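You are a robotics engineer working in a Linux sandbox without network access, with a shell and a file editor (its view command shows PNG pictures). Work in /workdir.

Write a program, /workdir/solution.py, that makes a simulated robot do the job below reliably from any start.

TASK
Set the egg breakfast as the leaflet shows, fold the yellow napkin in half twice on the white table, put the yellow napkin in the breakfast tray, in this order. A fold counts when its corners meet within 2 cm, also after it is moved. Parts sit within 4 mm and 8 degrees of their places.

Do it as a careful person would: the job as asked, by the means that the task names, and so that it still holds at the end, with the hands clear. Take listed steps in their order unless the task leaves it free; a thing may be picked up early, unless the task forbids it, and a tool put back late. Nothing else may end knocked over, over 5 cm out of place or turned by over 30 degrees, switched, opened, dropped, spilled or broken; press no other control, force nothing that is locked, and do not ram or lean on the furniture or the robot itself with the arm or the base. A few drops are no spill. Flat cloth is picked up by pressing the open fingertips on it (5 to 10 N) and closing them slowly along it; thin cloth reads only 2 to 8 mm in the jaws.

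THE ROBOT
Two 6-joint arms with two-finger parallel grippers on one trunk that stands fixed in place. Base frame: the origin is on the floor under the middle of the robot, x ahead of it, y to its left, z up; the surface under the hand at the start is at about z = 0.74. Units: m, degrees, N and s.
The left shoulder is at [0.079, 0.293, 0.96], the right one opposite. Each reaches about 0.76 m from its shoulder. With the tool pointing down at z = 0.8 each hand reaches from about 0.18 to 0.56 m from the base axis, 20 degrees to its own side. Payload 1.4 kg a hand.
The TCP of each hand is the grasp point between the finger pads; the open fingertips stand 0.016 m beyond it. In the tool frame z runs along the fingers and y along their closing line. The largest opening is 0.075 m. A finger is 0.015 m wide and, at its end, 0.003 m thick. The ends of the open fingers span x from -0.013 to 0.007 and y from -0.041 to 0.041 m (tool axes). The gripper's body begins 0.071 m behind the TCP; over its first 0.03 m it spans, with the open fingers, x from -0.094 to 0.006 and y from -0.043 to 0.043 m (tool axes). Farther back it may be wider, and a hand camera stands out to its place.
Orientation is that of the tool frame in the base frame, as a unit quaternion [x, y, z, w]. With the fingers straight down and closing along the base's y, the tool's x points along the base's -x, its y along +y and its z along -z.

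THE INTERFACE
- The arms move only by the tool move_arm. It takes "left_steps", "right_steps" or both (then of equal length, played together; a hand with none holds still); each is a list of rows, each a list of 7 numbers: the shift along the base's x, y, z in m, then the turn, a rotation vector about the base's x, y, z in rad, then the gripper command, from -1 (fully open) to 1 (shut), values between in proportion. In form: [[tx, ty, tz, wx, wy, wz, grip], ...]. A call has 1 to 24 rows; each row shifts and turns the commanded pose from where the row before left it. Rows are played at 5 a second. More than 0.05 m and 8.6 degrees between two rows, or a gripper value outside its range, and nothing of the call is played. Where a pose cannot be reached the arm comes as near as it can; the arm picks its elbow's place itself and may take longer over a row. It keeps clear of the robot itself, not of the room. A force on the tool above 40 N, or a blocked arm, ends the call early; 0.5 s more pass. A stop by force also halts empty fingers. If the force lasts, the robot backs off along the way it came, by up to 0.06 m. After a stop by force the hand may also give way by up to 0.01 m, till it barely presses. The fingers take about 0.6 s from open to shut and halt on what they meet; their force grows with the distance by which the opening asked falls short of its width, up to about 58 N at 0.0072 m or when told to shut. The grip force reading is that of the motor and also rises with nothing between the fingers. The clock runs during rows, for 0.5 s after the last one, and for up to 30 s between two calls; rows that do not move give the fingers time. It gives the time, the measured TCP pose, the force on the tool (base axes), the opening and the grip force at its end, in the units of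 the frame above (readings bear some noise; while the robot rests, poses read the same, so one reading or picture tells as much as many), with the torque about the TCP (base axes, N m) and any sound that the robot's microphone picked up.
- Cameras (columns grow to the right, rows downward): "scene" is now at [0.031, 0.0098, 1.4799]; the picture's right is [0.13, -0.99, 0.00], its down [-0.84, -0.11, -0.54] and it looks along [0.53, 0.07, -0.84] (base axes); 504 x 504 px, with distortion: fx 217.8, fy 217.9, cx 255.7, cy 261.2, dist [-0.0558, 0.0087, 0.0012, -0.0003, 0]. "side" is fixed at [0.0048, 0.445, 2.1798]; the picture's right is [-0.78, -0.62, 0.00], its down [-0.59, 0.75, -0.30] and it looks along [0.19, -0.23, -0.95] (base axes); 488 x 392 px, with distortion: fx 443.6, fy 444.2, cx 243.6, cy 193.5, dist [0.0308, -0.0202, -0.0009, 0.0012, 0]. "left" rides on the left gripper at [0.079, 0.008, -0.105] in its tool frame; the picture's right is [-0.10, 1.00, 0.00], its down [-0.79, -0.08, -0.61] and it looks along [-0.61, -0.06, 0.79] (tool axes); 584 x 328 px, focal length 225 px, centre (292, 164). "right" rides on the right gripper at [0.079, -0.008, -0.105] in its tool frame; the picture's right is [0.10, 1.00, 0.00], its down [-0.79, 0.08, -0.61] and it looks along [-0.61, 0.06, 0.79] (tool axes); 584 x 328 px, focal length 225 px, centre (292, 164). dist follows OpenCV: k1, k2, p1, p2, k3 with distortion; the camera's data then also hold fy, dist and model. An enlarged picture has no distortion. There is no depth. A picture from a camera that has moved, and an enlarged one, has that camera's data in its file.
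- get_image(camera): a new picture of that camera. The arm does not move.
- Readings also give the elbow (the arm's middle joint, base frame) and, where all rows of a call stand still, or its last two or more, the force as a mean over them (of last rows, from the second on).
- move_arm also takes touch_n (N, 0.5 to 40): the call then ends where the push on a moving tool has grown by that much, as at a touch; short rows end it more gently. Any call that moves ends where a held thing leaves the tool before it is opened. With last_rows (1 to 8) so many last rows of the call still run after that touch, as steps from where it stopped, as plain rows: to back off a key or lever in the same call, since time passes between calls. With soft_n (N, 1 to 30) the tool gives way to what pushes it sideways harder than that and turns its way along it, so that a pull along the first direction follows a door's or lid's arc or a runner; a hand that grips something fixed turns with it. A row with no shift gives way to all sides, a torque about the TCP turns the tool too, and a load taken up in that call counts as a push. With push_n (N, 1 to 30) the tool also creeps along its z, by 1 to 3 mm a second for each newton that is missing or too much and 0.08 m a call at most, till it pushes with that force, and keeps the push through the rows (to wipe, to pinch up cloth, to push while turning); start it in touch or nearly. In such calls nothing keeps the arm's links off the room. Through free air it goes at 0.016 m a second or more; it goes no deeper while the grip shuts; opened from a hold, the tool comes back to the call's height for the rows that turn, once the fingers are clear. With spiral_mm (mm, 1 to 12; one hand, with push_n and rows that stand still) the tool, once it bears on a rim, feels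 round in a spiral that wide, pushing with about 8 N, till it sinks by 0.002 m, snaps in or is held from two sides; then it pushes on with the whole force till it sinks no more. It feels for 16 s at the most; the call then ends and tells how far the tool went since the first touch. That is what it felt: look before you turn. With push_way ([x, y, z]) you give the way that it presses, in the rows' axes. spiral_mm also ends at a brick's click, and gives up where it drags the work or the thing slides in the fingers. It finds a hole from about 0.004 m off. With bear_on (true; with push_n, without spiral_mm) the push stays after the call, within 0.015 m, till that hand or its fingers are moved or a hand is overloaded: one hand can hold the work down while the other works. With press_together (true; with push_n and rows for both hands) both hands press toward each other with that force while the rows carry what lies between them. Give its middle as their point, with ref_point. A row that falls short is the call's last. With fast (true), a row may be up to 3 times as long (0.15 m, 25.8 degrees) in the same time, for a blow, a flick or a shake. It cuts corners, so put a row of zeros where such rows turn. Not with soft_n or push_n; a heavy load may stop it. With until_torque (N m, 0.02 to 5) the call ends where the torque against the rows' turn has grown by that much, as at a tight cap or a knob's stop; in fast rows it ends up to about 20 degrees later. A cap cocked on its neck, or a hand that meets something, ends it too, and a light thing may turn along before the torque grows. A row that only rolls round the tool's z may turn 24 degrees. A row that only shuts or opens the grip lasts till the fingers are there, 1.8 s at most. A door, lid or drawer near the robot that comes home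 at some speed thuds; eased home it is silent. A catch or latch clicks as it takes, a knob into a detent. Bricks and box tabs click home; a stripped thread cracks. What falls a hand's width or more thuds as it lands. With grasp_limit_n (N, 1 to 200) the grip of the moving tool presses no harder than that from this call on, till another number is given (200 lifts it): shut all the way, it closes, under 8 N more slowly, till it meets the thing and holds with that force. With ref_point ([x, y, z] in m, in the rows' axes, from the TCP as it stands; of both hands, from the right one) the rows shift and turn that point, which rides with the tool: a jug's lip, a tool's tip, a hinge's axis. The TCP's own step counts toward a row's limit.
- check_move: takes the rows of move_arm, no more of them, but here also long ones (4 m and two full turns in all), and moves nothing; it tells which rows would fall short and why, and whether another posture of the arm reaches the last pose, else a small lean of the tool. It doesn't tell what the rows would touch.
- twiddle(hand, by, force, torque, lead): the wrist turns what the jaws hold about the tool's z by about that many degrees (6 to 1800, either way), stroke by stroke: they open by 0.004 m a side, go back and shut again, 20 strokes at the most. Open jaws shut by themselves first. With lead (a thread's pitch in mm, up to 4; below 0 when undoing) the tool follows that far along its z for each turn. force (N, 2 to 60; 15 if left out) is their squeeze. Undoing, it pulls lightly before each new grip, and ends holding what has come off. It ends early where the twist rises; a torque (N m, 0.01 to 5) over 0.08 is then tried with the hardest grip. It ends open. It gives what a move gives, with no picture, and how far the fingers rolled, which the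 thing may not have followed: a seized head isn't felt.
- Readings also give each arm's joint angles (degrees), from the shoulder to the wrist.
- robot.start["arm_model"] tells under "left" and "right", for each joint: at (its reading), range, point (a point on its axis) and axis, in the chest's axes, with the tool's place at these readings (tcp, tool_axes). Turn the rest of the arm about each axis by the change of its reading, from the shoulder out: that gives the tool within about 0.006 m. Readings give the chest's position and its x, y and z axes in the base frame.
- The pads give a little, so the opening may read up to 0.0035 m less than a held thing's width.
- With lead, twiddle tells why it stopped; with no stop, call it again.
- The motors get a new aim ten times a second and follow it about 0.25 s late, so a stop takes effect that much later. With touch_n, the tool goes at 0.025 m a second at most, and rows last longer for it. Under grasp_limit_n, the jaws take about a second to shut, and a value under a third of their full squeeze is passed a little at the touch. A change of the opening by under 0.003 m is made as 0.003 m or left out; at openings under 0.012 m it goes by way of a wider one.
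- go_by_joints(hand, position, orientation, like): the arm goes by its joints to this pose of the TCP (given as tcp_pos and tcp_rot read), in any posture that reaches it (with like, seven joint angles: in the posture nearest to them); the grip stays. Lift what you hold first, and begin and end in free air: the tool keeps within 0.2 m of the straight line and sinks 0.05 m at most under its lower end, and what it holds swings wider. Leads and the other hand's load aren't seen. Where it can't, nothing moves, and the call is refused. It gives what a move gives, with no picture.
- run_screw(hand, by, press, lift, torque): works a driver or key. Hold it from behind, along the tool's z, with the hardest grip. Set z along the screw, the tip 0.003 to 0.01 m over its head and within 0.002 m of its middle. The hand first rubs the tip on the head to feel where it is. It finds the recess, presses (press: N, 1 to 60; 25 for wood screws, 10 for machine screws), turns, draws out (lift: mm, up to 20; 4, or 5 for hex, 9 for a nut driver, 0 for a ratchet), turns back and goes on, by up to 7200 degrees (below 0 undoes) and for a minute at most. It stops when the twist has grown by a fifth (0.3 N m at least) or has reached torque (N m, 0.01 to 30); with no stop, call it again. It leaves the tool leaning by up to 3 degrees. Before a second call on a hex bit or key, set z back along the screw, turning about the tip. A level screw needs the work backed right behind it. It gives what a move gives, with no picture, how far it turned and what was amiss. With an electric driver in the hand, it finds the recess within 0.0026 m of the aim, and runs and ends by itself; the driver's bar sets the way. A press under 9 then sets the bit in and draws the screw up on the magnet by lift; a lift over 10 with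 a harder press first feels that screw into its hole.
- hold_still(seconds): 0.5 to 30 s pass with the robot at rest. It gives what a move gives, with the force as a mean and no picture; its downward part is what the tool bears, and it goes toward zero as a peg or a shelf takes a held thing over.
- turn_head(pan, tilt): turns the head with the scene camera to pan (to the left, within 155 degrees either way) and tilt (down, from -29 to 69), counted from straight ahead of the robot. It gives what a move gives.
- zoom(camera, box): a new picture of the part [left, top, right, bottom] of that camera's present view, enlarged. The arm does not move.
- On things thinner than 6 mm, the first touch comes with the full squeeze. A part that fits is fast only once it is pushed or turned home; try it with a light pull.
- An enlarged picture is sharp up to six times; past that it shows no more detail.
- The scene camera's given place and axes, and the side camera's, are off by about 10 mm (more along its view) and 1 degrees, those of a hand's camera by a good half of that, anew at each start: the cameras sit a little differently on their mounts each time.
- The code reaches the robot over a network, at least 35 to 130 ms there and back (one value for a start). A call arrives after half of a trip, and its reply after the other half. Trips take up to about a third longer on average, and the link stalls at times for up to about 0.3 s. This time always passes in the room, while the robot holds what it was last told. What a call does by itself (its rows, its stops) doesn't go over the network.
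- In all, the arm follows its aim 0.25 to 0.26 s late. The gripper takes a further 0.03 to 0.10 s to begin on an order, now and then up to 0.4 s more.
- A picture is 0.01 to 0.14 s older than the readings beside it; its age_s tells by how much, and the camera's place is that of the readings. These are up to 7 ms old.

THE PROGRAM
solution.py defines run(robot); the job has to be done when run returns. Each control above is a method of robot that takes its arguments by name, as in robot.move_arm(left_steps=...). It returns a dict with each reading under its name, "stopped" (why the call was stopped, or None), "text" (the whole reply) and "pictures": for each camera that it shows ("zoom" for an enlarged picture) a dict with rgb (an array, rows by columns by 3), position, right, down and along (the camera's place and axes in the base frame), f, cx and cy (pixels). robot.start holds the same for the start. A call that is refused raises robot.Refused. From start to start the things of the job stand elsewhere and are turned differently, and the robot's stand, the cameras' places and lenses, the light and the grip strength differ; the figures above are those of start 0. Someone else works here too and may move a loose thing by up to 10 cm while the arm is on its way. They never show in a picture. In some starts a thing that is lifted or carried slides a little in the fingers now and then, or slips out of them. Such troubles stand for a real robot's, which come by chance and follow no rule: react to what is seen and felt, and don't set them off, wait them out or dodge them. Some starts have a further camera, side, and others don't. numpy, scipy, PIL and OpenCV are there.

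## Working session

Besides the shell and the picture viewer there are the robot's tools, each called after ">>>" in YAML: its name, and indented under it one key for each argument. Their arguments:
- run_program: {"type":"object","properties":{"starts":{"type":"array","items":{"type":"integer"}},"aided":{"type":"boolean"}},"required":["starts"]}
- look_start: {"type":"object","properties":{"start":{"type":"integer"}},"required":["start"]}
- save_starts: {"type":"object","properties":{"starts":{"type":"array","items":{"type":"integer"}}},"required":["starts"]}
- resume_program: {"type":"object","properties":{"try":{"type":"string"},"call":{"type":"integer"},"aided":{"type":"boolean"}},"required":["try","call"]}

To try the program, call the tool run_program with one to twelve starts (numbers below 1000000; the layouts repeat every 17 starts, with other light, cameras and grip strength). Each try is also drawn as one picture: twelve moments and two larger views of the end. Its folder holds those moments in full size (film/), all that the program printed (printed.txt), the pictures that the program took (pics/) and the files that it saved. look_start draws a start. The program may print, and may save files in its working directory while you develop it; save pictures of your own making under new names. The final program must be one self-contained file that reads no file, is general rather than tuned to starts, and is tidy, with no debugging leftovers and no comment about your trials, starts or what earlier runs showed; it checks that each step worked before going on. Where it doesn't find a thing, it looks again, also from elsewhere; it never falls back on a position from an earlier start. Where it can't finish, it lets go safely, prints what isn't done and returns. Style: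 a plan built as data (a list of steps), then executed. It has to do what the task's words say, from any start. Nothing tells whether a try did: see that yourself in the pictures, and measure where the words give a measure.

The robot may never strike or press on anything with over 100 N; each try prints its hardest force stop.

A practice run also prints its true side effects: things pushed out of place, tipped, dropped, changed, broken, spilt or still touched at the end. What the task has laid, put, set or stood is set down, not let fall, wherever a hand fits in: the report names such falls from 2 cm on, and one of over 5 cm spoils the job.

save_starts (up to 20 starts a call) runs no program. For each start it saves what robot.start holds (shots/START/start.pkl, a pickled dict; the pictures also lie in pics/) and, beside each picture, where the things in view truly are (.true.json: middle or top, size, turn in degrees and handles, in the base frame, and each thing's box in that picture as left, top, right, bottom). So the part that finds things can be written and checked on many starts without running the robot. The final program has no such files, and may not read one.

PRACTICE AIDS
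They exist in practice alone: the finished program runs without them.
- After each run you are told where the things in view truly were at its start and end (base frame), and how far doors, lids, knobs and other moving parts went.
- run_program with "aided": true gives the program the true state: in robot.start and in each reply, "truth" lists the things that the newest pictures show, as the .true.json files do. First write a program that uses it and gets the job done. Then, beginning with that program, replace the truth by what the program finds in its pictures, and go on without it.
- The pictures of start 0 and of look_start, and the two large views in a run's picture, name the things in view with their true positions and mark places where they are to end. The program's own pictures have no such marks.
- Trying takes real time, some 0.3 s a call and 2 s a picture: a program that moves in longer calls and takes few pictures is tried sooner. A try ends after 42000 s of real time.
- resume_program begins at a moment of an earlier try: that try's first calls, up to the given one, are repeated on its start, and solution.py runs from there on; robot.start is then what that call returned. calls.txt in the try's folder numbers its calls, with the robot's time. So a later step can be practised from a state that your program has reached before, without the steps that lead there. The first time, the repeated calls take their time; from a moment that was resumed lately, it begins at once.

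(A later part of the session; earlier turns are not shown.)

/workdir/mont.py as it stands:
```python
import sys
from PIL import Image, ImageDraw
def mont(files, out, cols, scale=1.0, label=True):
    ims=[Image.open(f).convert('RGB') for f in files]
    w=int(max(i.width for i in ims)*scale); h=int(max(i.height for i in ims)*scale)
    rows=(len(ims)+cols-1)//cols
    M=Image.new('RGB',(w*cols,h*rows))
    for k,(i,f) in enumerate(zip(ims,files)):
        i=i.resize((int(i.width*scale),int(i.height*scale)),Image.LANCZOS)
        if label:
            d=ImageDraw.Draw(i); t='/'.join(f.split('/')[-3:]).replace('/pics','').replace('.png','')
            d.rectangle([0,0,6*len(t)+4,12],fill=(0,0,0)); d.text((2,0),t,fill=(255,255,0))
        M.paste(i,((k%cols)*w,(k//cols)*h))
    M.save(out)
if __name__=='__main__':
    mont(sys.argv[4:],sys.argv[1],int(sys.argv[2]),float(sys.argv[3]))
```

View /workdir/tmp/m.png

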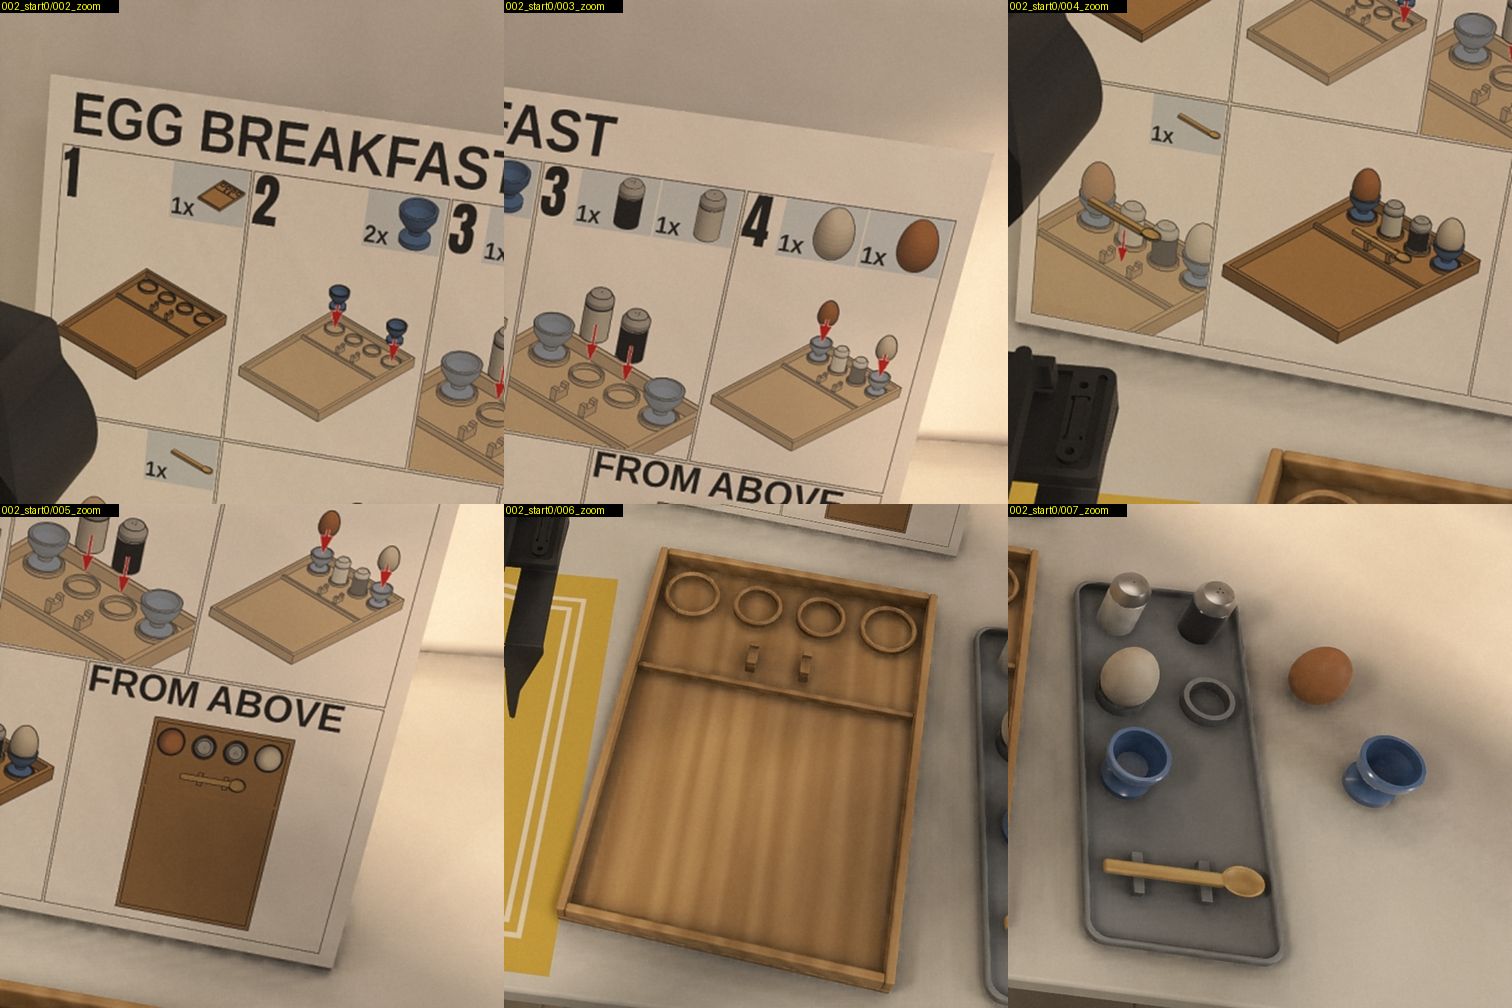

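```bash
cd /workdir; python3 mont.py tmp/m.png 3 1 shots/{0,1,2,3,4,5,6,7,8}/pics/000_scene.png;  python3 mont.py tmp/m2.png 3 1 shots/{9,10,11,12,13,14,15,16}/pics/000_scene.png
python3 - <<'EOF'
import json,pickle,glob
for s in range(17):
    d=pickle.load(open(f'shots/{s}/start.pkl','rb'))
    th={}
    seen=[]
    for f in sorted(glob.glob(f'shots/{s}/pics/*.true.json')):
        for t in json.load(open(f))['things']:
            t=dict(t); t.pop('box',None)
            if t not in seen: seen.append(t)
    print('==',s,d['left_tcp_pos'],d['right_tcp_pos'],d['head pan, tilt'],d['chest position'],list(d['pictures']), d['pictures']['scene']['position'], d['pictures']['scene']['f'])
    for t in sorted(seen,key=lambda t:t['name']):
        print('   ',t['name'],t.get('centre',t.get('top')),t.get('size',''),t.get('yaw',''),t.get('corners',''),t.get('top_z',''))
EOF
```

```text
== 0 [0.3534, 0.1739, 0.9573] [0.2609, -0.463, 1.0133] [7.3, 57.4] [0.0001, 0.0, 0.9599] ['scene', 'right', 'left', 'side'] [0.031  0.0098 1.4799] 217.8
    breakfast tray [0.46, -0.02, 0.751] [0.24, 0.344, 0.022] -96.0  
    breakfast tray [0.403, -0.014, 0.746] [0.224, 0.214] -96.0  
    brown boiled egg [0.511, -0.377, 0.768] [0.042, 0.042, 0.057] -163.0  
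    egg cup [0.412, -0.222, 0.765] [0.047, 0.047, 0.042] -91.0  
    egg cup [0.43, -0.41, 0.761] [0.047, 0.047, 0.042] 118.0  
    egg cup tray [0.436, -0.257, 0.748] [0.138, 0.32, 0.016] -91.0  
    pepper shaker [0.561, -0.292, 0.772] [0.032, 0.032, 0.056] -91.0  
    salt shaker [0.562, -0.225, 0.772] [0.032, 0.032, 0.056] -91.0  
    white boiled egg [0.487, -0.223, 0.776] [0.042, 0.042, 0.057] -91.0  
    white table [0.596, -0.19, 0.74] [1.4, 0.68] 90.0  
    wooden egg spoon [0.331, -0.255, 0.756] [0.113, 0.023, 0.007] -91.0  
    yellow napkin [0.44, 0.292, 0.742]   [[0.259, 0.466, 0.74], [0.259, 0.116, 0.74], [0.619, 0.116, 0.74], [0.619, 0.469, 0.74]] 0.758
== 1 [0.3233, 0.0893, 0.9574] [0.2577, -0.473, 0.9945] [5.3, 52.7] [-0.0, 0.0001, 0.9601] ['scene', 'right', 'left', 'side'] [0.038  0.0077 1.4856] 248.1
    breakfast tray [0.444, -0.028, 0.751] [0.24, 0.344, 0.022] -95.0  
    breakfast tray [0.387, -0.024, 0.746] [0.224, 0.214] -95.0  
    brown boiled egg [0.509, -0.293, 0.776] [0.042, 0.042, 0.057] -87.0  
    egg cup [0.431, -0.229, 0.765] [0.047, 0.047, 0.042] -87.0  
    egg cup [0.434, -0.297, 0.765] [0.047, 0.047, 0.042] -87.0  
    egg cup tray [0.457, -0.261, 0.748] [0.138, 0.32, 0.016] -87.0  
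    pepper shaker [0.584, -0.288, 0.772] [0.032, 0.032, 0.056] -87.0  
    salt shaker [0.58, -0.22, 0.772] [0.032, 0.032, 0.056] -87.0  
    white boiled egg [0.424, -0.413, 0.768] [0.042, 0.042, 0.057] 34.0  
    white table [0.596, -0.19, 0.74] [1.4, 0.68] 90.0  
    wooden egg spoon [0.353, -0.268, 0.756] [0.113, 0.023, 0.007] -87.0  
    yellow napkin [0.444, 0.319, 0.742]   [[0.264, 0.493, 0.74], [0.263, 0.144, 0.74], [0.623, 0.143, 0.74], [0.624, 0.496, 0.74]] 0.759
== 2 [0.2723, 0.0328, 0.9577] [0.2098, -0.5108, 0.9568] [-3.3, 51.9] [0.0001, -0.0, 0.9602] ['scene', 'right', 'left', 'side'] [ 0.0385 -0.0049  1.4877] 237.1
    breakfast tray [0.522, -0.155, 0.751] [0.24, 0.344, 0.022] -84.0  
    breakfast tray [0.465, -0.162, 0.746] [0.224, 0.214] -84.0  
    brown boiled egg [0.538, -0.445, 0.776] [0.042, 0.042, 0.057] -94.0  
    egg cup [0.528, -0.554, 0.761] [0.047, 0.047, 0.042] 168.0  
    egg cup [0.465, -0.41, 0.765] [0.047, 0.047, 0.042] 130.0  
    egg cup tray [0.49, -0.407, 0.748] [0.138, 0.32, 0.016] -94.0  
    pepper shaker [0.613, -0.45, 0.772] [0.032, 0.032, 0.056] -94.0  
    salt shaker [0.617, -0.382, 0.772] [0.032, 0.032, 0.056] -94.0  
    white boiled egg [0.542, -0.377, 0.776] [0.042, 0.042, 0.057] -94.0  
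    white table [0.646, -0.34, 0.74] [1.4, 0.68] 90.0  
    wooden egg spoon [0.385, -0.401, 0.756] [0.113, 0.023, 0.007] -94.0  
    yellow napkin [0.515, 0.129, 0.742]   [[0.336, 0.304, 0.74], [0.333, -0.045, 0.74], [0.693, -0.049, 0.74], [0.696, 0.305, 0.74]] 0.758
== 3 [0.306, 0.1291, 0.9567] [0.2466, -0.4849, 0.9562] [0.1, 57.1] [-0.0001, -0.0001, 0.9601] ['scene', 'right', 'left', 'side'] [3.2100e-02 1.0000e-04 1.4804e+00] 275.8
    breakfast tray [0.502, -0.083, 0.751] [0.24, 0.344, 0.022] -82.0  
    breakfast tray [0.445, -0.091, 0.746] [0.224, 0.214] -82.0  
    brown boiled egg [0.47, -0.344, 0.772] [0.042, 0.042, 0.057] -161.0  
    egg cup [0.483, -0.276, 0.765] [0.047, 0.047, 0.042] -90.0  
    egg cup [0.489, -0.45, 0.761] [0.047, 0.047, 0.042] -88.0  
    egg cup tray [0.508, -0.31, 0.748] [0.138, 0.32, 0.016] -90.0  
    pepper shaker [0.633, -0.344, 0.772] [0.032, 0.032, 0.056] -90.0  
    salt shaker [0.633, -0.276, 0.772] [0.032, 0.032, 0.056] -90.0  
    white boiled egg [0.558, -0.276, 0.776] [0.042, 0.042, 0.057] -90.0  
    white table [0.646, -0.24, 0.74] [1.4, 0.68] 90.0  
    wooden egg spoon [0.403, -0.311, 0.756] [0.113, 0.023, 0.007] -90.0  
    yellow napkin [0.484, 0.279, 0.742]   [[0.298, 0.447, 0.74], [0.309, 0.098, 0.74], [0.669, 0.109, 0.74], [0.657, 0.463, 0.74]] 0.758
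== 4 [0.3214, 0.0866, 0.9576] [0.238, -0.4848, 1.0083] [2.4, 59.2] [-0.0, -0.0, 0.9599] ['scene', 'right', 'left', 'side'] [0.0292 0.0032 1.4775] 216.5
    breakfast tray [0.393, -0.063, 0.751] [0.24, 0.344, 0.022] -92.0  
    breakfast tray [0.336, -0.061, 0.746] [0.224, 0.214] -92.0  
    brown boiled egg [0.45, -0.438, 0.768] [0.042, 0.042, 0.057] 110.0  
    egg cup [0.384, -0.296, 0.765] [0.047, 0.047, 0.042] 29.0  
    egg cup [0.37, -0.423, 0.761] [0.047, 0.047, 0.042] -35.0  
    egg cup tray [0.411, -0.305, 0.748] [0.138, 0.32, 0.016] -89.0  
    pepper shaker [0.537, -0.336, 0.772] [0.032, 0.032, 0.056] -89.0  
    salt shaker [0.536, -0.268, 0.772] [0.032, 0.032, 0.056] -89.0  
    white boiled egg [0.461, -0.27, 0.776] [0.042, 0.042, 0.057] -89.0  
    white table [0.546, -0.24, 0.74] [1.4, 0.68] 90.0  
    wooden egg spoon [0.306, -0.308, 0.756] [0.113, 0.023, 0.007] -89.0  
    yellow napkin [0.409, 0.259, 0.742]   [[0.21, 0.412, 0.74], [0.249, 0.064, 0.74], [0.607, 0.104, 0.74], [0.567, 0.456, 0.74]] 0.758
== 5 [0.3222, 0.0849, 0.9579] [0.2745, -0.5798, 0.9573] [-2.7, 60.6] [0.0001, -0.0001, 0.9599] ['scene', 'right', 'left', 'side'] [ 0.0274 -0.0034  1.4757] 271.6
    breakfast tray [0.479, -0.115, 0.751] [0.24, 0.344, 0.022] -90.0  
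    breakfast tray [0.421, -0.115, 0.746] [0.224, 0.214] -90.0  
    brown boiled egg [0.51, -0.504, 0.768] [0.042, 0.042, 0.057] 26.0  
    egg cup [0.425, -0.315, 0.765] [0.047, 0.047, 0.042] -91.0  
    egg cup [0.423, -0.383, 0.765] [0.047, 0.047, 0.042] -91.0  
    egg cup tray [0.449, -0.35, 0.748] [0.138, 0.32, 0.016] -91.0  
    pepper shaker [0.573, -0.387, 0.772] [0.032, 0.032, 0.056] -91.0  
    salt shaker [0.575, -0.319, 0.772] [0.032, 0.032, 0.056] -91.0  
    white boiled egg [0.5, -0.317, 0.776] [0.042, 0.042, 0.057] -91.0  
    white table [0.596, -0.29, 0.74] [1.4, 0.68] 90.0  
    wooden egg spoon [0.344, -0.348, 0.756] [0.113, 0.023, 0.007] -91.0  
    yellow napkin [0.443, 0.202, 0.742]   [[0.252, 0.038, 0.74], [0.612, 0.016, 0.74], [0.632, 0.369, 0.74], [0.273, 0.386, 0.74]] 0.758
== 6 [0.2745, 0.0027, 0.9584] [0.2412, -0.5973, 0.9573] [-8.2, 61.0] [-0.0, -0.0001, 0.9601] ['scene', 'right', 'left', 'side'] [ 0.0261 -0.0104  1.4752] 274.3
    breakfast tray [0.467, -0.162, 0.751] [0.24, 0.344, 0.022] -89.0  
    breakfast tray [0.409, -0.162, 0.746] [0.224, 0.214] -89.0  
    brown boiled egg [0.508, -0.444, 0.776] [0.042, 0.042, 0.057] -90.0  
    egg cup [0.482, -0.537, 0.761] [0.047, 0.047, 0.042] -26.0  
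    egg cup [0.407, -0.39, 0.765] [0.047, 0.047, 0.042] 98.0  
    egg cup tray [0.458, -0.41, 0.748] [0.138, 0.32, 0.016] -90.0  
    pepper shaker [0.583, -0.444, 0.772] [0.032, 0.032, 0.056] -90.0  
    salt shaker [0.583, -0.376, 0.772] [0.032, 0.032, 0.056] -90.0  
    white boiled egg [0.407, -0.529, 0.768] [0.042, 0.042, 0.057] 108.0  
    white table [0.596, -0.34, 0.74] [1.4, 0.68] 90.0  
    wooden egg spoon [0.353, -0.41, 0.756] [0.113, 0.023, 0.007] -90.0  
    yellow napkin [0.442, 0.173, 0.742]   [[0.25, 0.334, 0.74], [0.274, -0.014, 0.74], [0.633, 0.011, 0.74], [0.608, 0.363, 0.74]] 0.759
== 7 [0.2678, 0.0481, 0.9964] [0.2785, -0.5726, 0.9564] [-2.5, 54.0] [0.0001, -0.0001, 0.9601] ['scene', 'right', 'left', 'side'] [ 0.036  -0.0036  1.4846] 276.0
    breakfast tray [0.455, -0.119, 0.751] [0.24, 0.344, 0.022] -85.0  
    breakfast tray [0.398, -0.124, 0.746] [0.224, 0.214] -85.0  
    brown boiled egg [0.508, -0.394, 0.776] [0.042, 0.042, 0.057] -90.0  
    egg cup [0.497, -0.467, 0.761] [0.047, 0.047, 0.042] 11.0  
    egg cup [0.425, -0.366, 0.765] [0.047, 0.047, 0.042] 97.0  
    egg cup tray [0.458, -0.36, 0.748] [0.138, 0.32, 0.016] -90.0  
    pepper shaker [0.583, -0.394, 0.772] [0.032, 0.032, 0.056] -90.0  
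    salt shaker [0.583, -0.326, 0.772] [0.032, 0.032, 0.056] -90.0  
    white boiled egg [0.508, -0.326, 0.776] [0.042, 0.042, 0.057] -90.0  
    white table [0.596, -0.29, 0.74] [1.4, 0.68] 90.0  
    wooden egg spoon [0.353, -0.361, 0.756] [0.113, 0.023, 0.007] -90.0  
    yellow napkin [0.462, 0.224, 0.742]   [[0.271, 0.06, 0.74], [0.63, 0.038, 0.74], [0.651, 0.391, 0.74], [0.292, 0.408, 0.74]] 0.759
== 8 [0.3061, 0.1347, 0.9563] [0.3243, -0.5255, 0.9587] [5.2, 58.2] [-0.0001, -0.0001, 0.9601] ['scene', 'right', 'left', 'side'] [0.0304 0.007  1.4789] 234.8
    breakfast tray [0.491, -0.028, 0.751] [0.24, 0.344, 0.022] -93.0  
    breakfast tray [0.434, -0.024, 0.746] [0.224, 0.214] -93.0  
    brown boiled egg [0.512, -0.378, 0.763] [0.042, 0.042, 0.057] 29.0  
    egg cup [0.416, -0.246, 0.765] [0.047, 0.047, 0.042] -81.0  
    egg cup [0.426, -0.313, 0.765] [0.047, 0.047, 0.042] -81.0  
    egg cup tray [0.445, -0.276, 0.748] [0.138, 0.32, 0.016] -81.0  
    pepper shaker [0.574, -0.29, 0.772] [0.032, 0.032, 0.056] -81.0  
    salt shaker [0.564, -0.223, 0.772] [0.032, 0.032, 0.056] -81.0  
    white boiled egg [0.49, -0.234, 0.776] [0.042, 0.042, 0.057] -81.0  
    white table [0.596, -0.19, 0.74] [1.4, 0.68] 90.0  
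    wooden egg spoon [0.342, -0.292, 0.756] [0.113, 0.023, 0.007] -81.0  
    yellow napkin [0.48, 0.325, 0.742]   [[0.292, 0.491, 0.74], [0.307, 0.142, 0.74], [0.667, 0.157, 0.74], [0.651, 0.511, 0.74]] 0.759
== 9 [0.268, 0.0593, 0.9571] [0.218, -0.5066, 0.9563] [-6.9, 63.7] [-0.0001, -0.0, 0.9601] ['scene', 'right', 'left', 'side'] [ 0.0224 -0.0082  1.4718] 231.2
    breakfast tray [0.526, -0.123, 0.751] [0.24, 0.344, 0.022] -92.0  
    breakfast tray [0.469, -0.121, 0.746] [0.224, 0.214] -92.0  
    brown boiled egg [0.451, -0.481, 0.768] [0.042, 0.042, 0.057] -64.0  
    egg cup [0.513, -0.317, 0.765] [0.047, 0.047, 0.042] -172.0  
    egg cup [0.496, -0.393, 0.765] [0.047, 0.047, 0.042] -89.0  
    egg cup tray [0.521, -0.359, 0.748] [0.138, 0.32, 0.016] -89.0  
    pepper shaker [0.646, -0.391, 0.772] [0.032, 0.032, 0.056] -89.0  
    salt shaker [0.645, -0.323, 0.772] [0.032, 0.032, 0.056] -89.0  
    white boiled egg [0.549, -0.484, 0.768] [0.042, 0.042, 0.057] -4.0  
    white table [0.646, -0.29, 0.74] [1.4, 0.68] 90.0  
    wooden egg spoon [0.416, -0.36, 0.756] [0.113, 0.023, 0.007] -89.0  
    yellow napkin [0.529, 0.217, 0.742]   [[0.336, 0.055, 0.74], [0.695, 0.029, 0.74], [0.72, 0.382, 0.74], [0.361, 0.403, 0.74]] 0.759
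== 10 [0.2725, -0.0129, 0.9584] [0.2267, -0.6099, 0.9571] [-12.8, 61.3] [-0.0001, 0.0001, 0.9602] ['scene', 'right', 'left', 'side'] [ 0.0253 -0.0161  1.4739] 224.2
    breakfast tray [0.525, -0.217, 0.751] [0.24, 0.344, 0.022] -93.0  
    breakfast tray [0.467, -0.214, 0.746] [0.224, 0.214] -93.0  
    brown boiled egg [0.56, -0.586, 0.768] [0.042, 0.042, 0.057] 35.0  
    egg cup [0.482, -0.416, 0.765] [0.047, 0.047, 0.042] -89.0  
    egg cup [0.452, -0.602, 0.761] [0.047, 0.047, 0.042] 121.0  
    egg cup tray [0.508, -0.449, 0.748] [0.138, 0.32, 0.016] -89.0  
    pepper shaker [0.634, -0.48, 0.772] [0.032, 0.032, 0.056] -89.0  
    salt shaker [0.632, -0.412, 0.772] [0.032, 0.032, 0.056] -89.0  
    white boiled egg [0.512, -0.474, 0.772] [0.042, 0.042, 0.057] -4.0  
    white table [0.646, -0.39, 0.74] [1.4, 0.68] 90.0  
    wooden egg spoon [0.403, -0.453, 0.756] [0.113, 0.023, 0.007] -89.0  
    yellow napkin [0.523, 0.124, 0.742]   [[0.343, 0.298, 0.74], [0.342, -0.052, 0.74], [0.702, -0.053, 0.74], [0.703, 0.3, 0.74]] 0.758
== 11 [0.2638, 0.0554, 0.9569] [0.2317, -0.5007, 0.9555] [2.4, 57.3] [-0.0001, -0.0, 0.9599] ['scene', 'right', 'left', 'side'] [0.0318 0.0032 1.4801] 283.9
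    breakfast tray [0.406, -0.057, 0.751] [0.24, 0.344, 0.022] -89.0  
    breakfast tray [0.349, -0.058, 0.746] [0.224, 0.214] -89.0  
    brown boiled egg [0.356, -0.457, 0.768] [0.042, 0.042, 0.057] 4.0  
    egg cup [0.394, -0.274, 0.765] [0.047, 0.047, 0.042] 153.0  
    egg cup [0.39, -0.349, 0.765] [0.047, 0.047, 0.042] -87.0  
    egg cup tray [0.413, -0.314, 0.748] [0.138, 0.32, 0.016] -87.0  
    pepper shaker [0.54, -0.342, 0.772] [0.032, 0.032, 0.056] -87.0  
    salt shaker [0.536, -0.274, 0.772] [0.032, 0.032, 0.056] -87.0  
    white boiled egg [0.427, -0.465, 0.768] [0.042, 0.042, 0.057] 31.0  
    white table [0.546, -0.24, 0.74] [1.4, 0.68] 90.0  
    wooden egg spoon [0.308, -0.32, 0.756] [0.113, 0.023, 0.007] -87.0  
    yellow napkin [0.393, 0.259, 0.742]   [[0.203, 0.422, 0.74], [0.223, 0.074, 0.74], [0.582, 0.094, 0.74], [0.562, 0.447, 0.74]] 0.759
== 12 [0.2669, 0.0549, 0.9573] [0.2749, -0.5745, 0.9583] [-3.3, 55.3] [-0.0002, -0.0, 0.9601] ['scene', 'right', 'left', 'side'] [ 0.0342 -0.0047  1.4829] 291.4
    breakfast tray [0.461, -0.113, 0.751] [0.24, 0.344, 0.022] -94.0  
    breakfast tray [0.404, -0.11, 0.746] [0.224, 0.214] -94.0  
    brown boiled egg [0.509, -0.395, 0.776] [0.042, 0.042, 0.057] -91.0  
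    egg cup [0.422, -0.314, 0.765] [0.047, 0.047, 0.042] 1.0  
    egg cup [0.437, -0.496, 0.761] [0.047, 0.047, 0.042] 83.0  
    egg cup tray [0.46, -0.36, 0.748] [0.138, 0.32, 0.016] -91.0  
    pepper shaker [0.584, -0.396, 0.772] [0.032, 0.032, 0.056] -91.0  
    salt shaker [0.585, -0.328, 0.772] [0.032, 0.032, 0.056] -91.0  
    white boiled egg [0.441, -0.387, 0.772] [0.042, 0.042, 0.057] 91.0  
    white table [0.596, -0.29, 0.74] [1.4, 0.68] 90.0  
    wooden egg spoon [0.355, -0.359, 0.756] [0.113, 0.023, 0.007] -91.0  
    yellow napkin [0.441, 0.207, 0.742]   [[0.249, 0.368, 0.74], [0.273, 0.019, 0.74], [0.632, 0.044, 0.74], [0.607, 0.397, 0.74]] 0.759
== 13 [0.3242, 0.0862, 0.9581] [0.3277, -0.297, 0.9889] [-4.8, 62.5] [0.0002, -0.0, 0.9601] ['scene', 'right', 'left', 'side'] [ 0.0244 -0.0059  1.4733] 246.6
    breakfast tray [0.41, -0.108, 0.751] [0.24, 0.344, 0.022] 92.0  
    breakfast tray [0.467, -0.106, 0.746] [0.224, 0.214] 92.0  
    brown boiled egg [0.384, -0.514, 0.768] [0.042, 0.042, 0.057] 157.0  
    egg cup [0.356, -0.319, 0.765] [0.047, 0.047, 0.042] -115.0  
    egg cup [0.456, -0.465, 0.761] [0.047, 0.047, 0.042] 6.0  
    egg cup tray [0.403, -0.354, 0.748] [0.138, 0.32, 0.016] -92.0  
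    leaflet [0.738, -0.011, 0.873] [0.42, 0.193, 0.265] -99.0  
    pepper shaker [0.527, -0.392, 0.772] [0.032, 0.032, 0.056] -92.0  
    salt shaker [0.529, -0.324, 0.772] [0.032, 0.032, 0.056] -92.0  
    white boiled egg [0.454, -0.322, 0.776] [0.042, 0.042, 0.057] -92.0  
    white table [0.546, -0.29, 0.74] [1.4, 0.68] 90.0  
    wooden egg spoon [0.298, -0.351, 0.756] [0.113, 0.023, 0.007] -92.0  
    yellow napkin [0.421, 0.199, 0.742]   [[0.24, 0.373, 0.74], [0.24, 0.024, 0.74], [0.6, 0.023, 0.74], [0.601, 0.376, 0.74]] 0.759
== 14 [0.3127, 0.1171, 0.9588] [0.2414, -0.4852, 1.0073] [-0.4, 59.4] [0.0001, -0.0001, 0.96] ['scene', 'right', 'left', 'side'] [ 2.9000e-02 -6.0000e-04  1.4773e+00] 222.5
    breakfast tray [0.477, -0.071, 0.751] [0.24, 0.344, 0.022] 92.0  
    breakfast tray [0.535, -0.069, 0.746] [0.224, 0.214] 92.0  
    brown boiled egg [0.398, -0.307, 0.765] [0.042, 0.042, 0.057] 53.0  
    egg cup [0.405, -0.352, 0.765] [0.047, 0.047, 0.042] 90.0  
    egg cup [0.5, -0.441, 0.761] [0.047, 0.047, 0.042] 12.0  
    egg cup tray [0.458, -0.31, 0.748] [0.138, 0.32, 0.016] -90.0  
    pepper shaker [0.583, -0.344, 0.772] [0.032, 0.032, 0.056] -90.0  
    salt shaker [0.583, -0.276, 0.772] [0.032, 0.032, 0.056] -90.0  
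    white boiled egg [0.428, -0.456, 0.768] [0.042, 0.042, 0.057] -26.0  
    white table [0.596, -0.24, 0.74] [1.4, 0.68] 90.0  
    wooden egg spoon [0.353, -0.311, 0.756] [0.113, 0.023, 0.007] -90.0  
    yellow napkin [0.471, 0.249, 0.742]   [[0.29, 0.423, 0.74], [0.29, 0.074, 0.74], [0.65, 0.073, 0.74], [0.651, 0.426, 0.74]] 0.759
== 15 [0.2641, 0.0678, 1.0025] [0.3409, -0.254, 0.9574] [-1.5, 62.4] [-0.0001, 0.0, 0.9599] ['scene', 'right', 'left', 'side'] [ 0.0248 -0.0018  1.4734] 216.2
    breakfast tray [0.404, -0.137, 0.751] [0.24, 0.344, 0.022] -93.0  
    breakfast tray [0.347, -0.134, 0.746] [0.224, 0.214] -93.0  
    brown boiled egg [0.453, -0.458, 0.768] [0.042, 0.042, 0.057] -81.0  
    egg cup [0.366, -0.323, 0.765] [0.047, 0.047, 0.042] -89.0  
    egg cup [0.364, -0.451, 0.761] [0.047, 0.047, 0.042] -74.0  
    egg cup tray [0.391, -0.356, 0.748] [0.138, 0.32, 0.016] -89.0  
    pepper shaker [0.517, -0.388, 0.772] [0.032, 0.032, 0.056] -89.0  
    salt shaker [0.516, -0.32, 0.772] [0.032, 0.032, 0.056] -89.0  
    white boiled egg [0.441, -0.322, 0.776] [0.042, 0.042, 0.057] -89.0  
    white table [0.546, -0.29, 0.74] [1.4, 0.68] 90.0  
    wooden egg spoon [0.286, -0.358, 0.756] [0.113, 0.023, 0.007] -89.0  
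    yellow napkin [0.408, 0.222, 0.742]   [[0.221, 0.053, 0.74], [0.581, 0.04, 0.74], [0.593, 0.393, 0.74], [0.234, 0.402, 0.74]] 0.759
== 16 [0.2732, 0.022, 0.9578] [0.221, -0.6127, 0.958] [-10.7, 54.3] [-0.0, 0.0001, 0.9599] ['scene', 'right', 'left', 'side'] [ 0.0343 -0.0151  1.4842] 239.4
    breakfast tray [0.495, -0.242, 0.751] [0.24, 0.344, 0.022] -92.0  
    breakfast tray [0.437, -0.24, 0.746] [0.224, 0.214] -92.0  
    brown boiled egg [0.508, -0.494, 0.776] [0.042, 0.042, 0.057] -90.0  
    egg cup [0.439, -0.506, 0.765] [0.047, 0.047, 0.042] 89.0  
    egg cup [0.478, -0.614, 0.761] [0.047, 0.047, 0.042] 131.0  
    egg cup tray [0.458, -0.46, 0.748] [0.138, 0.32, 0.016] -90.0  
    pepper shaker [0.583, -0.494, 0.772] [0.032, 0.032, 0.056] -90.0  
    salt shaker [0.583, -0.426, 0.772] [0.032, 0.032, 0.056] -90.0  
    white boiled egg [0.508, -0.426, 0.776] [0.042, 0.042, 0.057] -90.0  
    white table [0.596, -0.39, 0.74] [1.4, 0.68] 90.0  
    wooden egg spoon [0.353, -0.461, 0.756] [0.113, 0.023, 0.007] -90.0  
    yellow napkin [0.473, 0.112, 0.742]   [[0.267, -0.033, 0.74], [0.623, -0.089, 0.74], [0.678, 0.26, 0.74], [0.321, 0.312, 0.74]] 0.758
```

View /workdir/tmp/m.png

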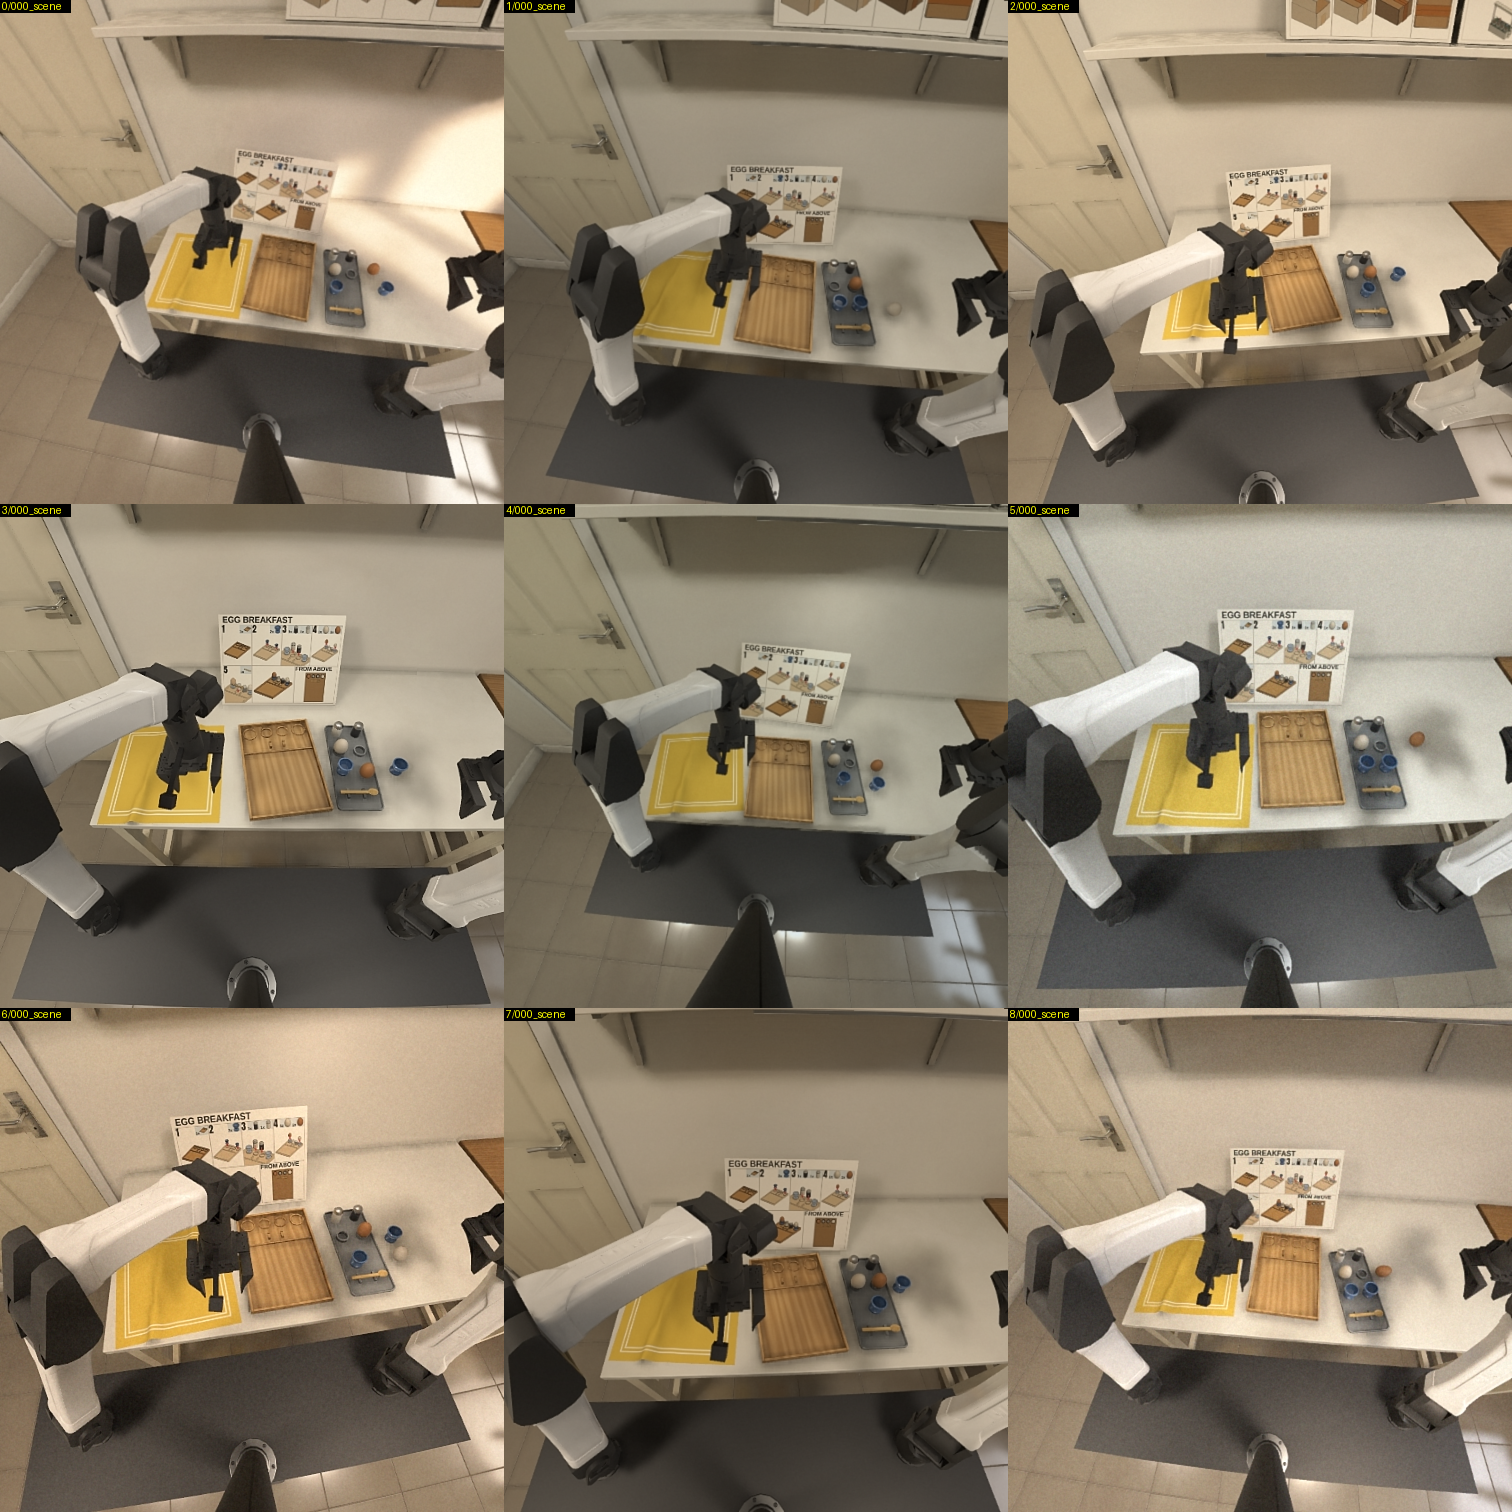

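View /workdir/tmp/m2.png

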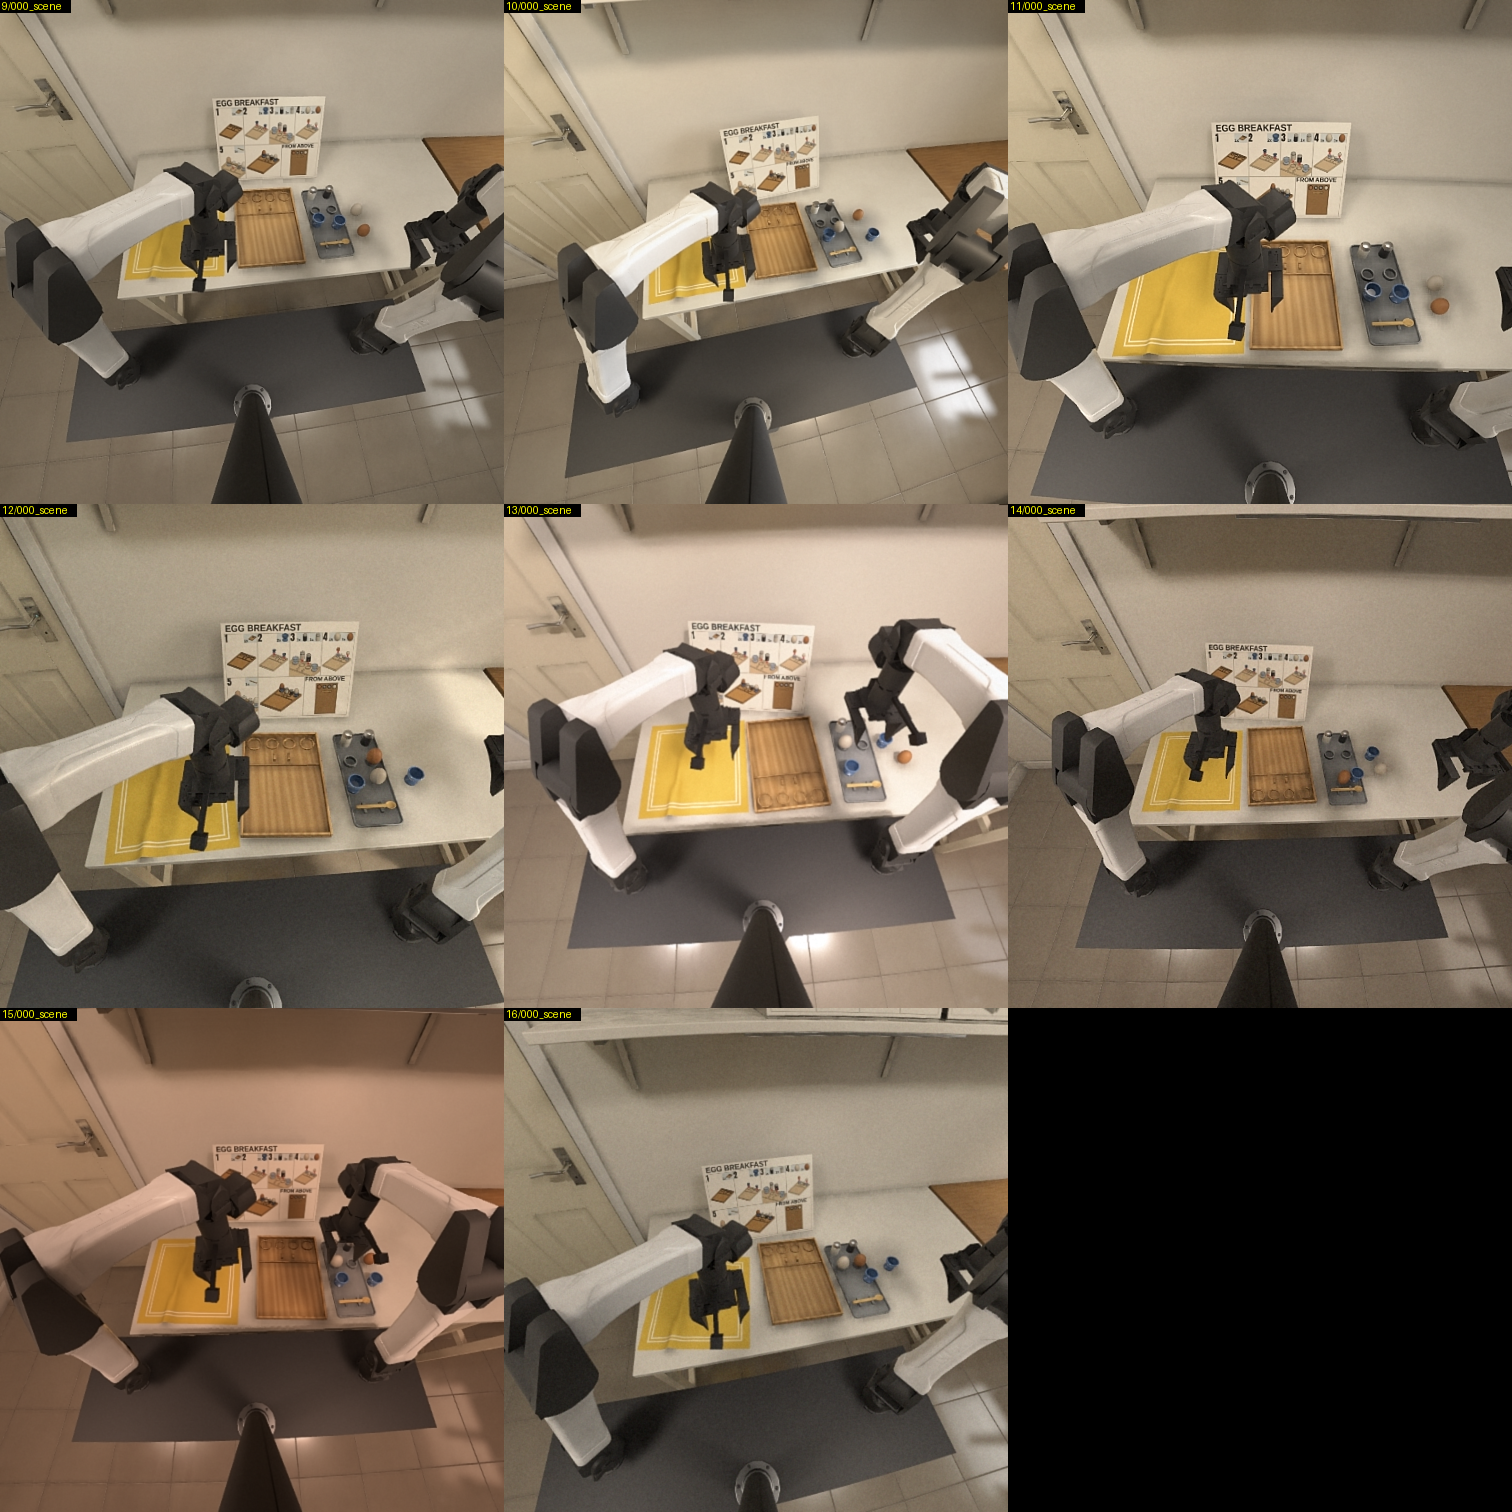

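```bash
cd /workdir; mkdir -p src; cat > src/kin.py <<'EOF'
import numpy as np
from scipy.spatial.transform import Rotation as Rot
def unit(v):
    v=np.asarray(v,float); return v/np.linalg.norm(v)
def rotv(v): return Rot.from_rotvec(v).as_matrix()
class Kin:
    def __init__(s, m, chest):
        k=[0,1,3,4,5,6]
        s.q0=np.radians(np.array(m['at'])[k]); s.lim=np.radians(np.array(m['range'])[k])
        s.pt=np.array(m['point'])[k]+chest; s.ax=np.array([unit(a) for a in np.array(m['axis'])[k]])
        s.p0=np.array(m['tcp'])+chest; s.R0=Rot.from_matrix(np.array(m['tool_axes']).T).as_matrix()
    def fk(s,q,full=False):
        R=np.eye(3); t=np.zeros(3); P=[];A=[]
        for i in range(6):
            P.append(R@s.pt[i]+t); A.append(R@s.ax[i])
            Ri=rotv(s.ax[i]*(q[i]-s.q0[i])); t=t+R@(s.pt[i]-Ri@s.pt[i]); R=R@Ri
        p=R@s.p0+t; R=R@s.R0
        return (p,R,np.array(P),np.array(A)) if full else (p,R)
    def ik(s,p,R,q=None,margin=np.radians(2)):
        q=s.q0.copy() if q is None else q.copy()
        for _ in range(60):
            pc,Rc,P,A=s.fk(q,True)
            e=np.r_[p-pc,0.2*Rot.from_matrix(R@Rc.T).as_rotvec()]
            if np.linalg.norm(e)<2e-4: return q,True
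            J=np.vstack([np.cross(A,pc-P).T,0.2*A.T])
            d=J.T@np.linalg.solve(J@J.T+1e-4*np.eye(6),e)
            d*=min(1,0.4/np.abs(d).max())
            q=np.clip(q+d,s.lim[:,0]+margin,s.lim[:,1]-margin)
        return q,False
def tool_R(yaw,tilt):
    Rd=np.array([[-1,0,0],[0,1,0],[0,0,-1.]])
    return rotv([0,0,np.radians(yaw)])@rotv([0,-np.radians(tilt),0])@Rd
EOF
python3 - <<'EOF'
import sys; sys.path.insert(0,'src')
from kin import *
import pickle
np.set_printoptions(precision=4,suppress=True)
d=pickle.load(open('shots/0/start.pkl','rb'))
K={h:Kin(d['arm_model'][h],np.array([0,0,.96])) for h in('left','right')}
for s in (1,2,7,13):
    e=pickle.load(open(f'shots/{s}/start.pkl','rb'))
    for h in K:
        q=np.radians(np.array(e[h+'_joint angles'])[[0,1,3,4,5,6]])
        p,R=K[h].fk(q); print(s,h,p-e[h+'_tcp_pos'],np.degrees(Rot.from_matrix(R@Rot.from_quat(e[h+'_tcp_rot']).as_matrix().T).as_rotvec()))
k=K['right']
p,R,P,A=k.fk(np.radians([0,0,90,0,90,0]),True);print(p,R,P,A,sep='\n')
for z in (0.75,0.78,0.85,0.92):
  out=[]
  for tilt in (-20,0,10,20,30,40,50,60,70):
    ok=[r for r in np.arange(0.05,0.8,0.01) if k.ik(np.array([0.06+r,-0.3,z]),tool_R(0,tilt))[1]]
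    out.append(f'{tilt}:{min(ok):.2f}-{max(ok):.2f}' if ok else f'{tilt}:none')
  print(z,*out)
EOF
```

```text
1 left [-0.0004  0.      0.    ] [-0.036   0.035   0.1151]
1 right [-0.0001  0.0002 -0.0001] [ 0.053  -0.0073  0.0103]
2 left [ 0.     -0.0002 -0.0003] [ 0.0302 -0.068   0.031 ]
2 right [-0.0001  0.0003 -0.0001] [0.0604 0.0022 0.0249]
7 left [-0.     -0.     -0.0001] [0.0079 0.0177 0.0276]
7 right [-0.0002  0.0004 -0.0001] [-0.0431  0.0239  0.0414]
13 left [0.0003 0.     0.0004] [-0.0136 -0.1046  0.1156]
13 right [-0.0003  0.0001 -0.0001] [-0.0462  0.0409  0.012 ]
[ 0.5654 -0.3     1.24  ]
[[ 0.0001 -0.      1.    ]
 [ 0.0001  1.      0.    ]
 [-1.      0.0001  0.0001]]
[[ 0.06   -0.3     0.9191]
 [ 0.08   -0.3     0.96  ]
 [ 0.0799 -0.3     1.224 ]
 [ 0.325  -0.2999  1.284 ]
 [ 0.399  -0.3     1.3235]
 [ 0.4343 -0.3     1.284 ]]
[[ 0.      0.      1.    ]
 [-0.0001  1.      0.    ]
 [-0.0001  1.      0.    ]
 [-0.0001  1.      0.    ]
 [ 0.0001  0.     -1.    ]
 [ 1.      0.      0.    ]]
0.75 -20:0.05-0.40 0:0.07-0.49 10:0.11-0.53 20:0.15-0.57 30:0.20-0.61 40:0.24-0.65 50:0.27-0.69 60:0.34-0.72 70:0.43-0.74
0.78 -20:0.05-0.39 0:0.05-0.48 10:0.09-0.53 20:0.14-0.57 30:0.19-0.61 40:0.23-0.65 50:0.27-0.69 60:0.30-0.72 70:0.40-0.74
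0.85 -20:0.05-0.36 0:0.05-0.47 10:0.05-0.51 20:0.05-0.56 30:0.07-0.60 40:0.12-0.64 50:0.23-0.68 60:0.29-0.72 70:0.33-0.74
0.92 -20:0.05-0.29 0:0.05-0.43 10:0.05-0.49 20:0.05-0.53 30:0.05-0.58 40:0.08-0.62 50:0.13-0.67 60:0.18-0.70 70:0.28-0.74
```

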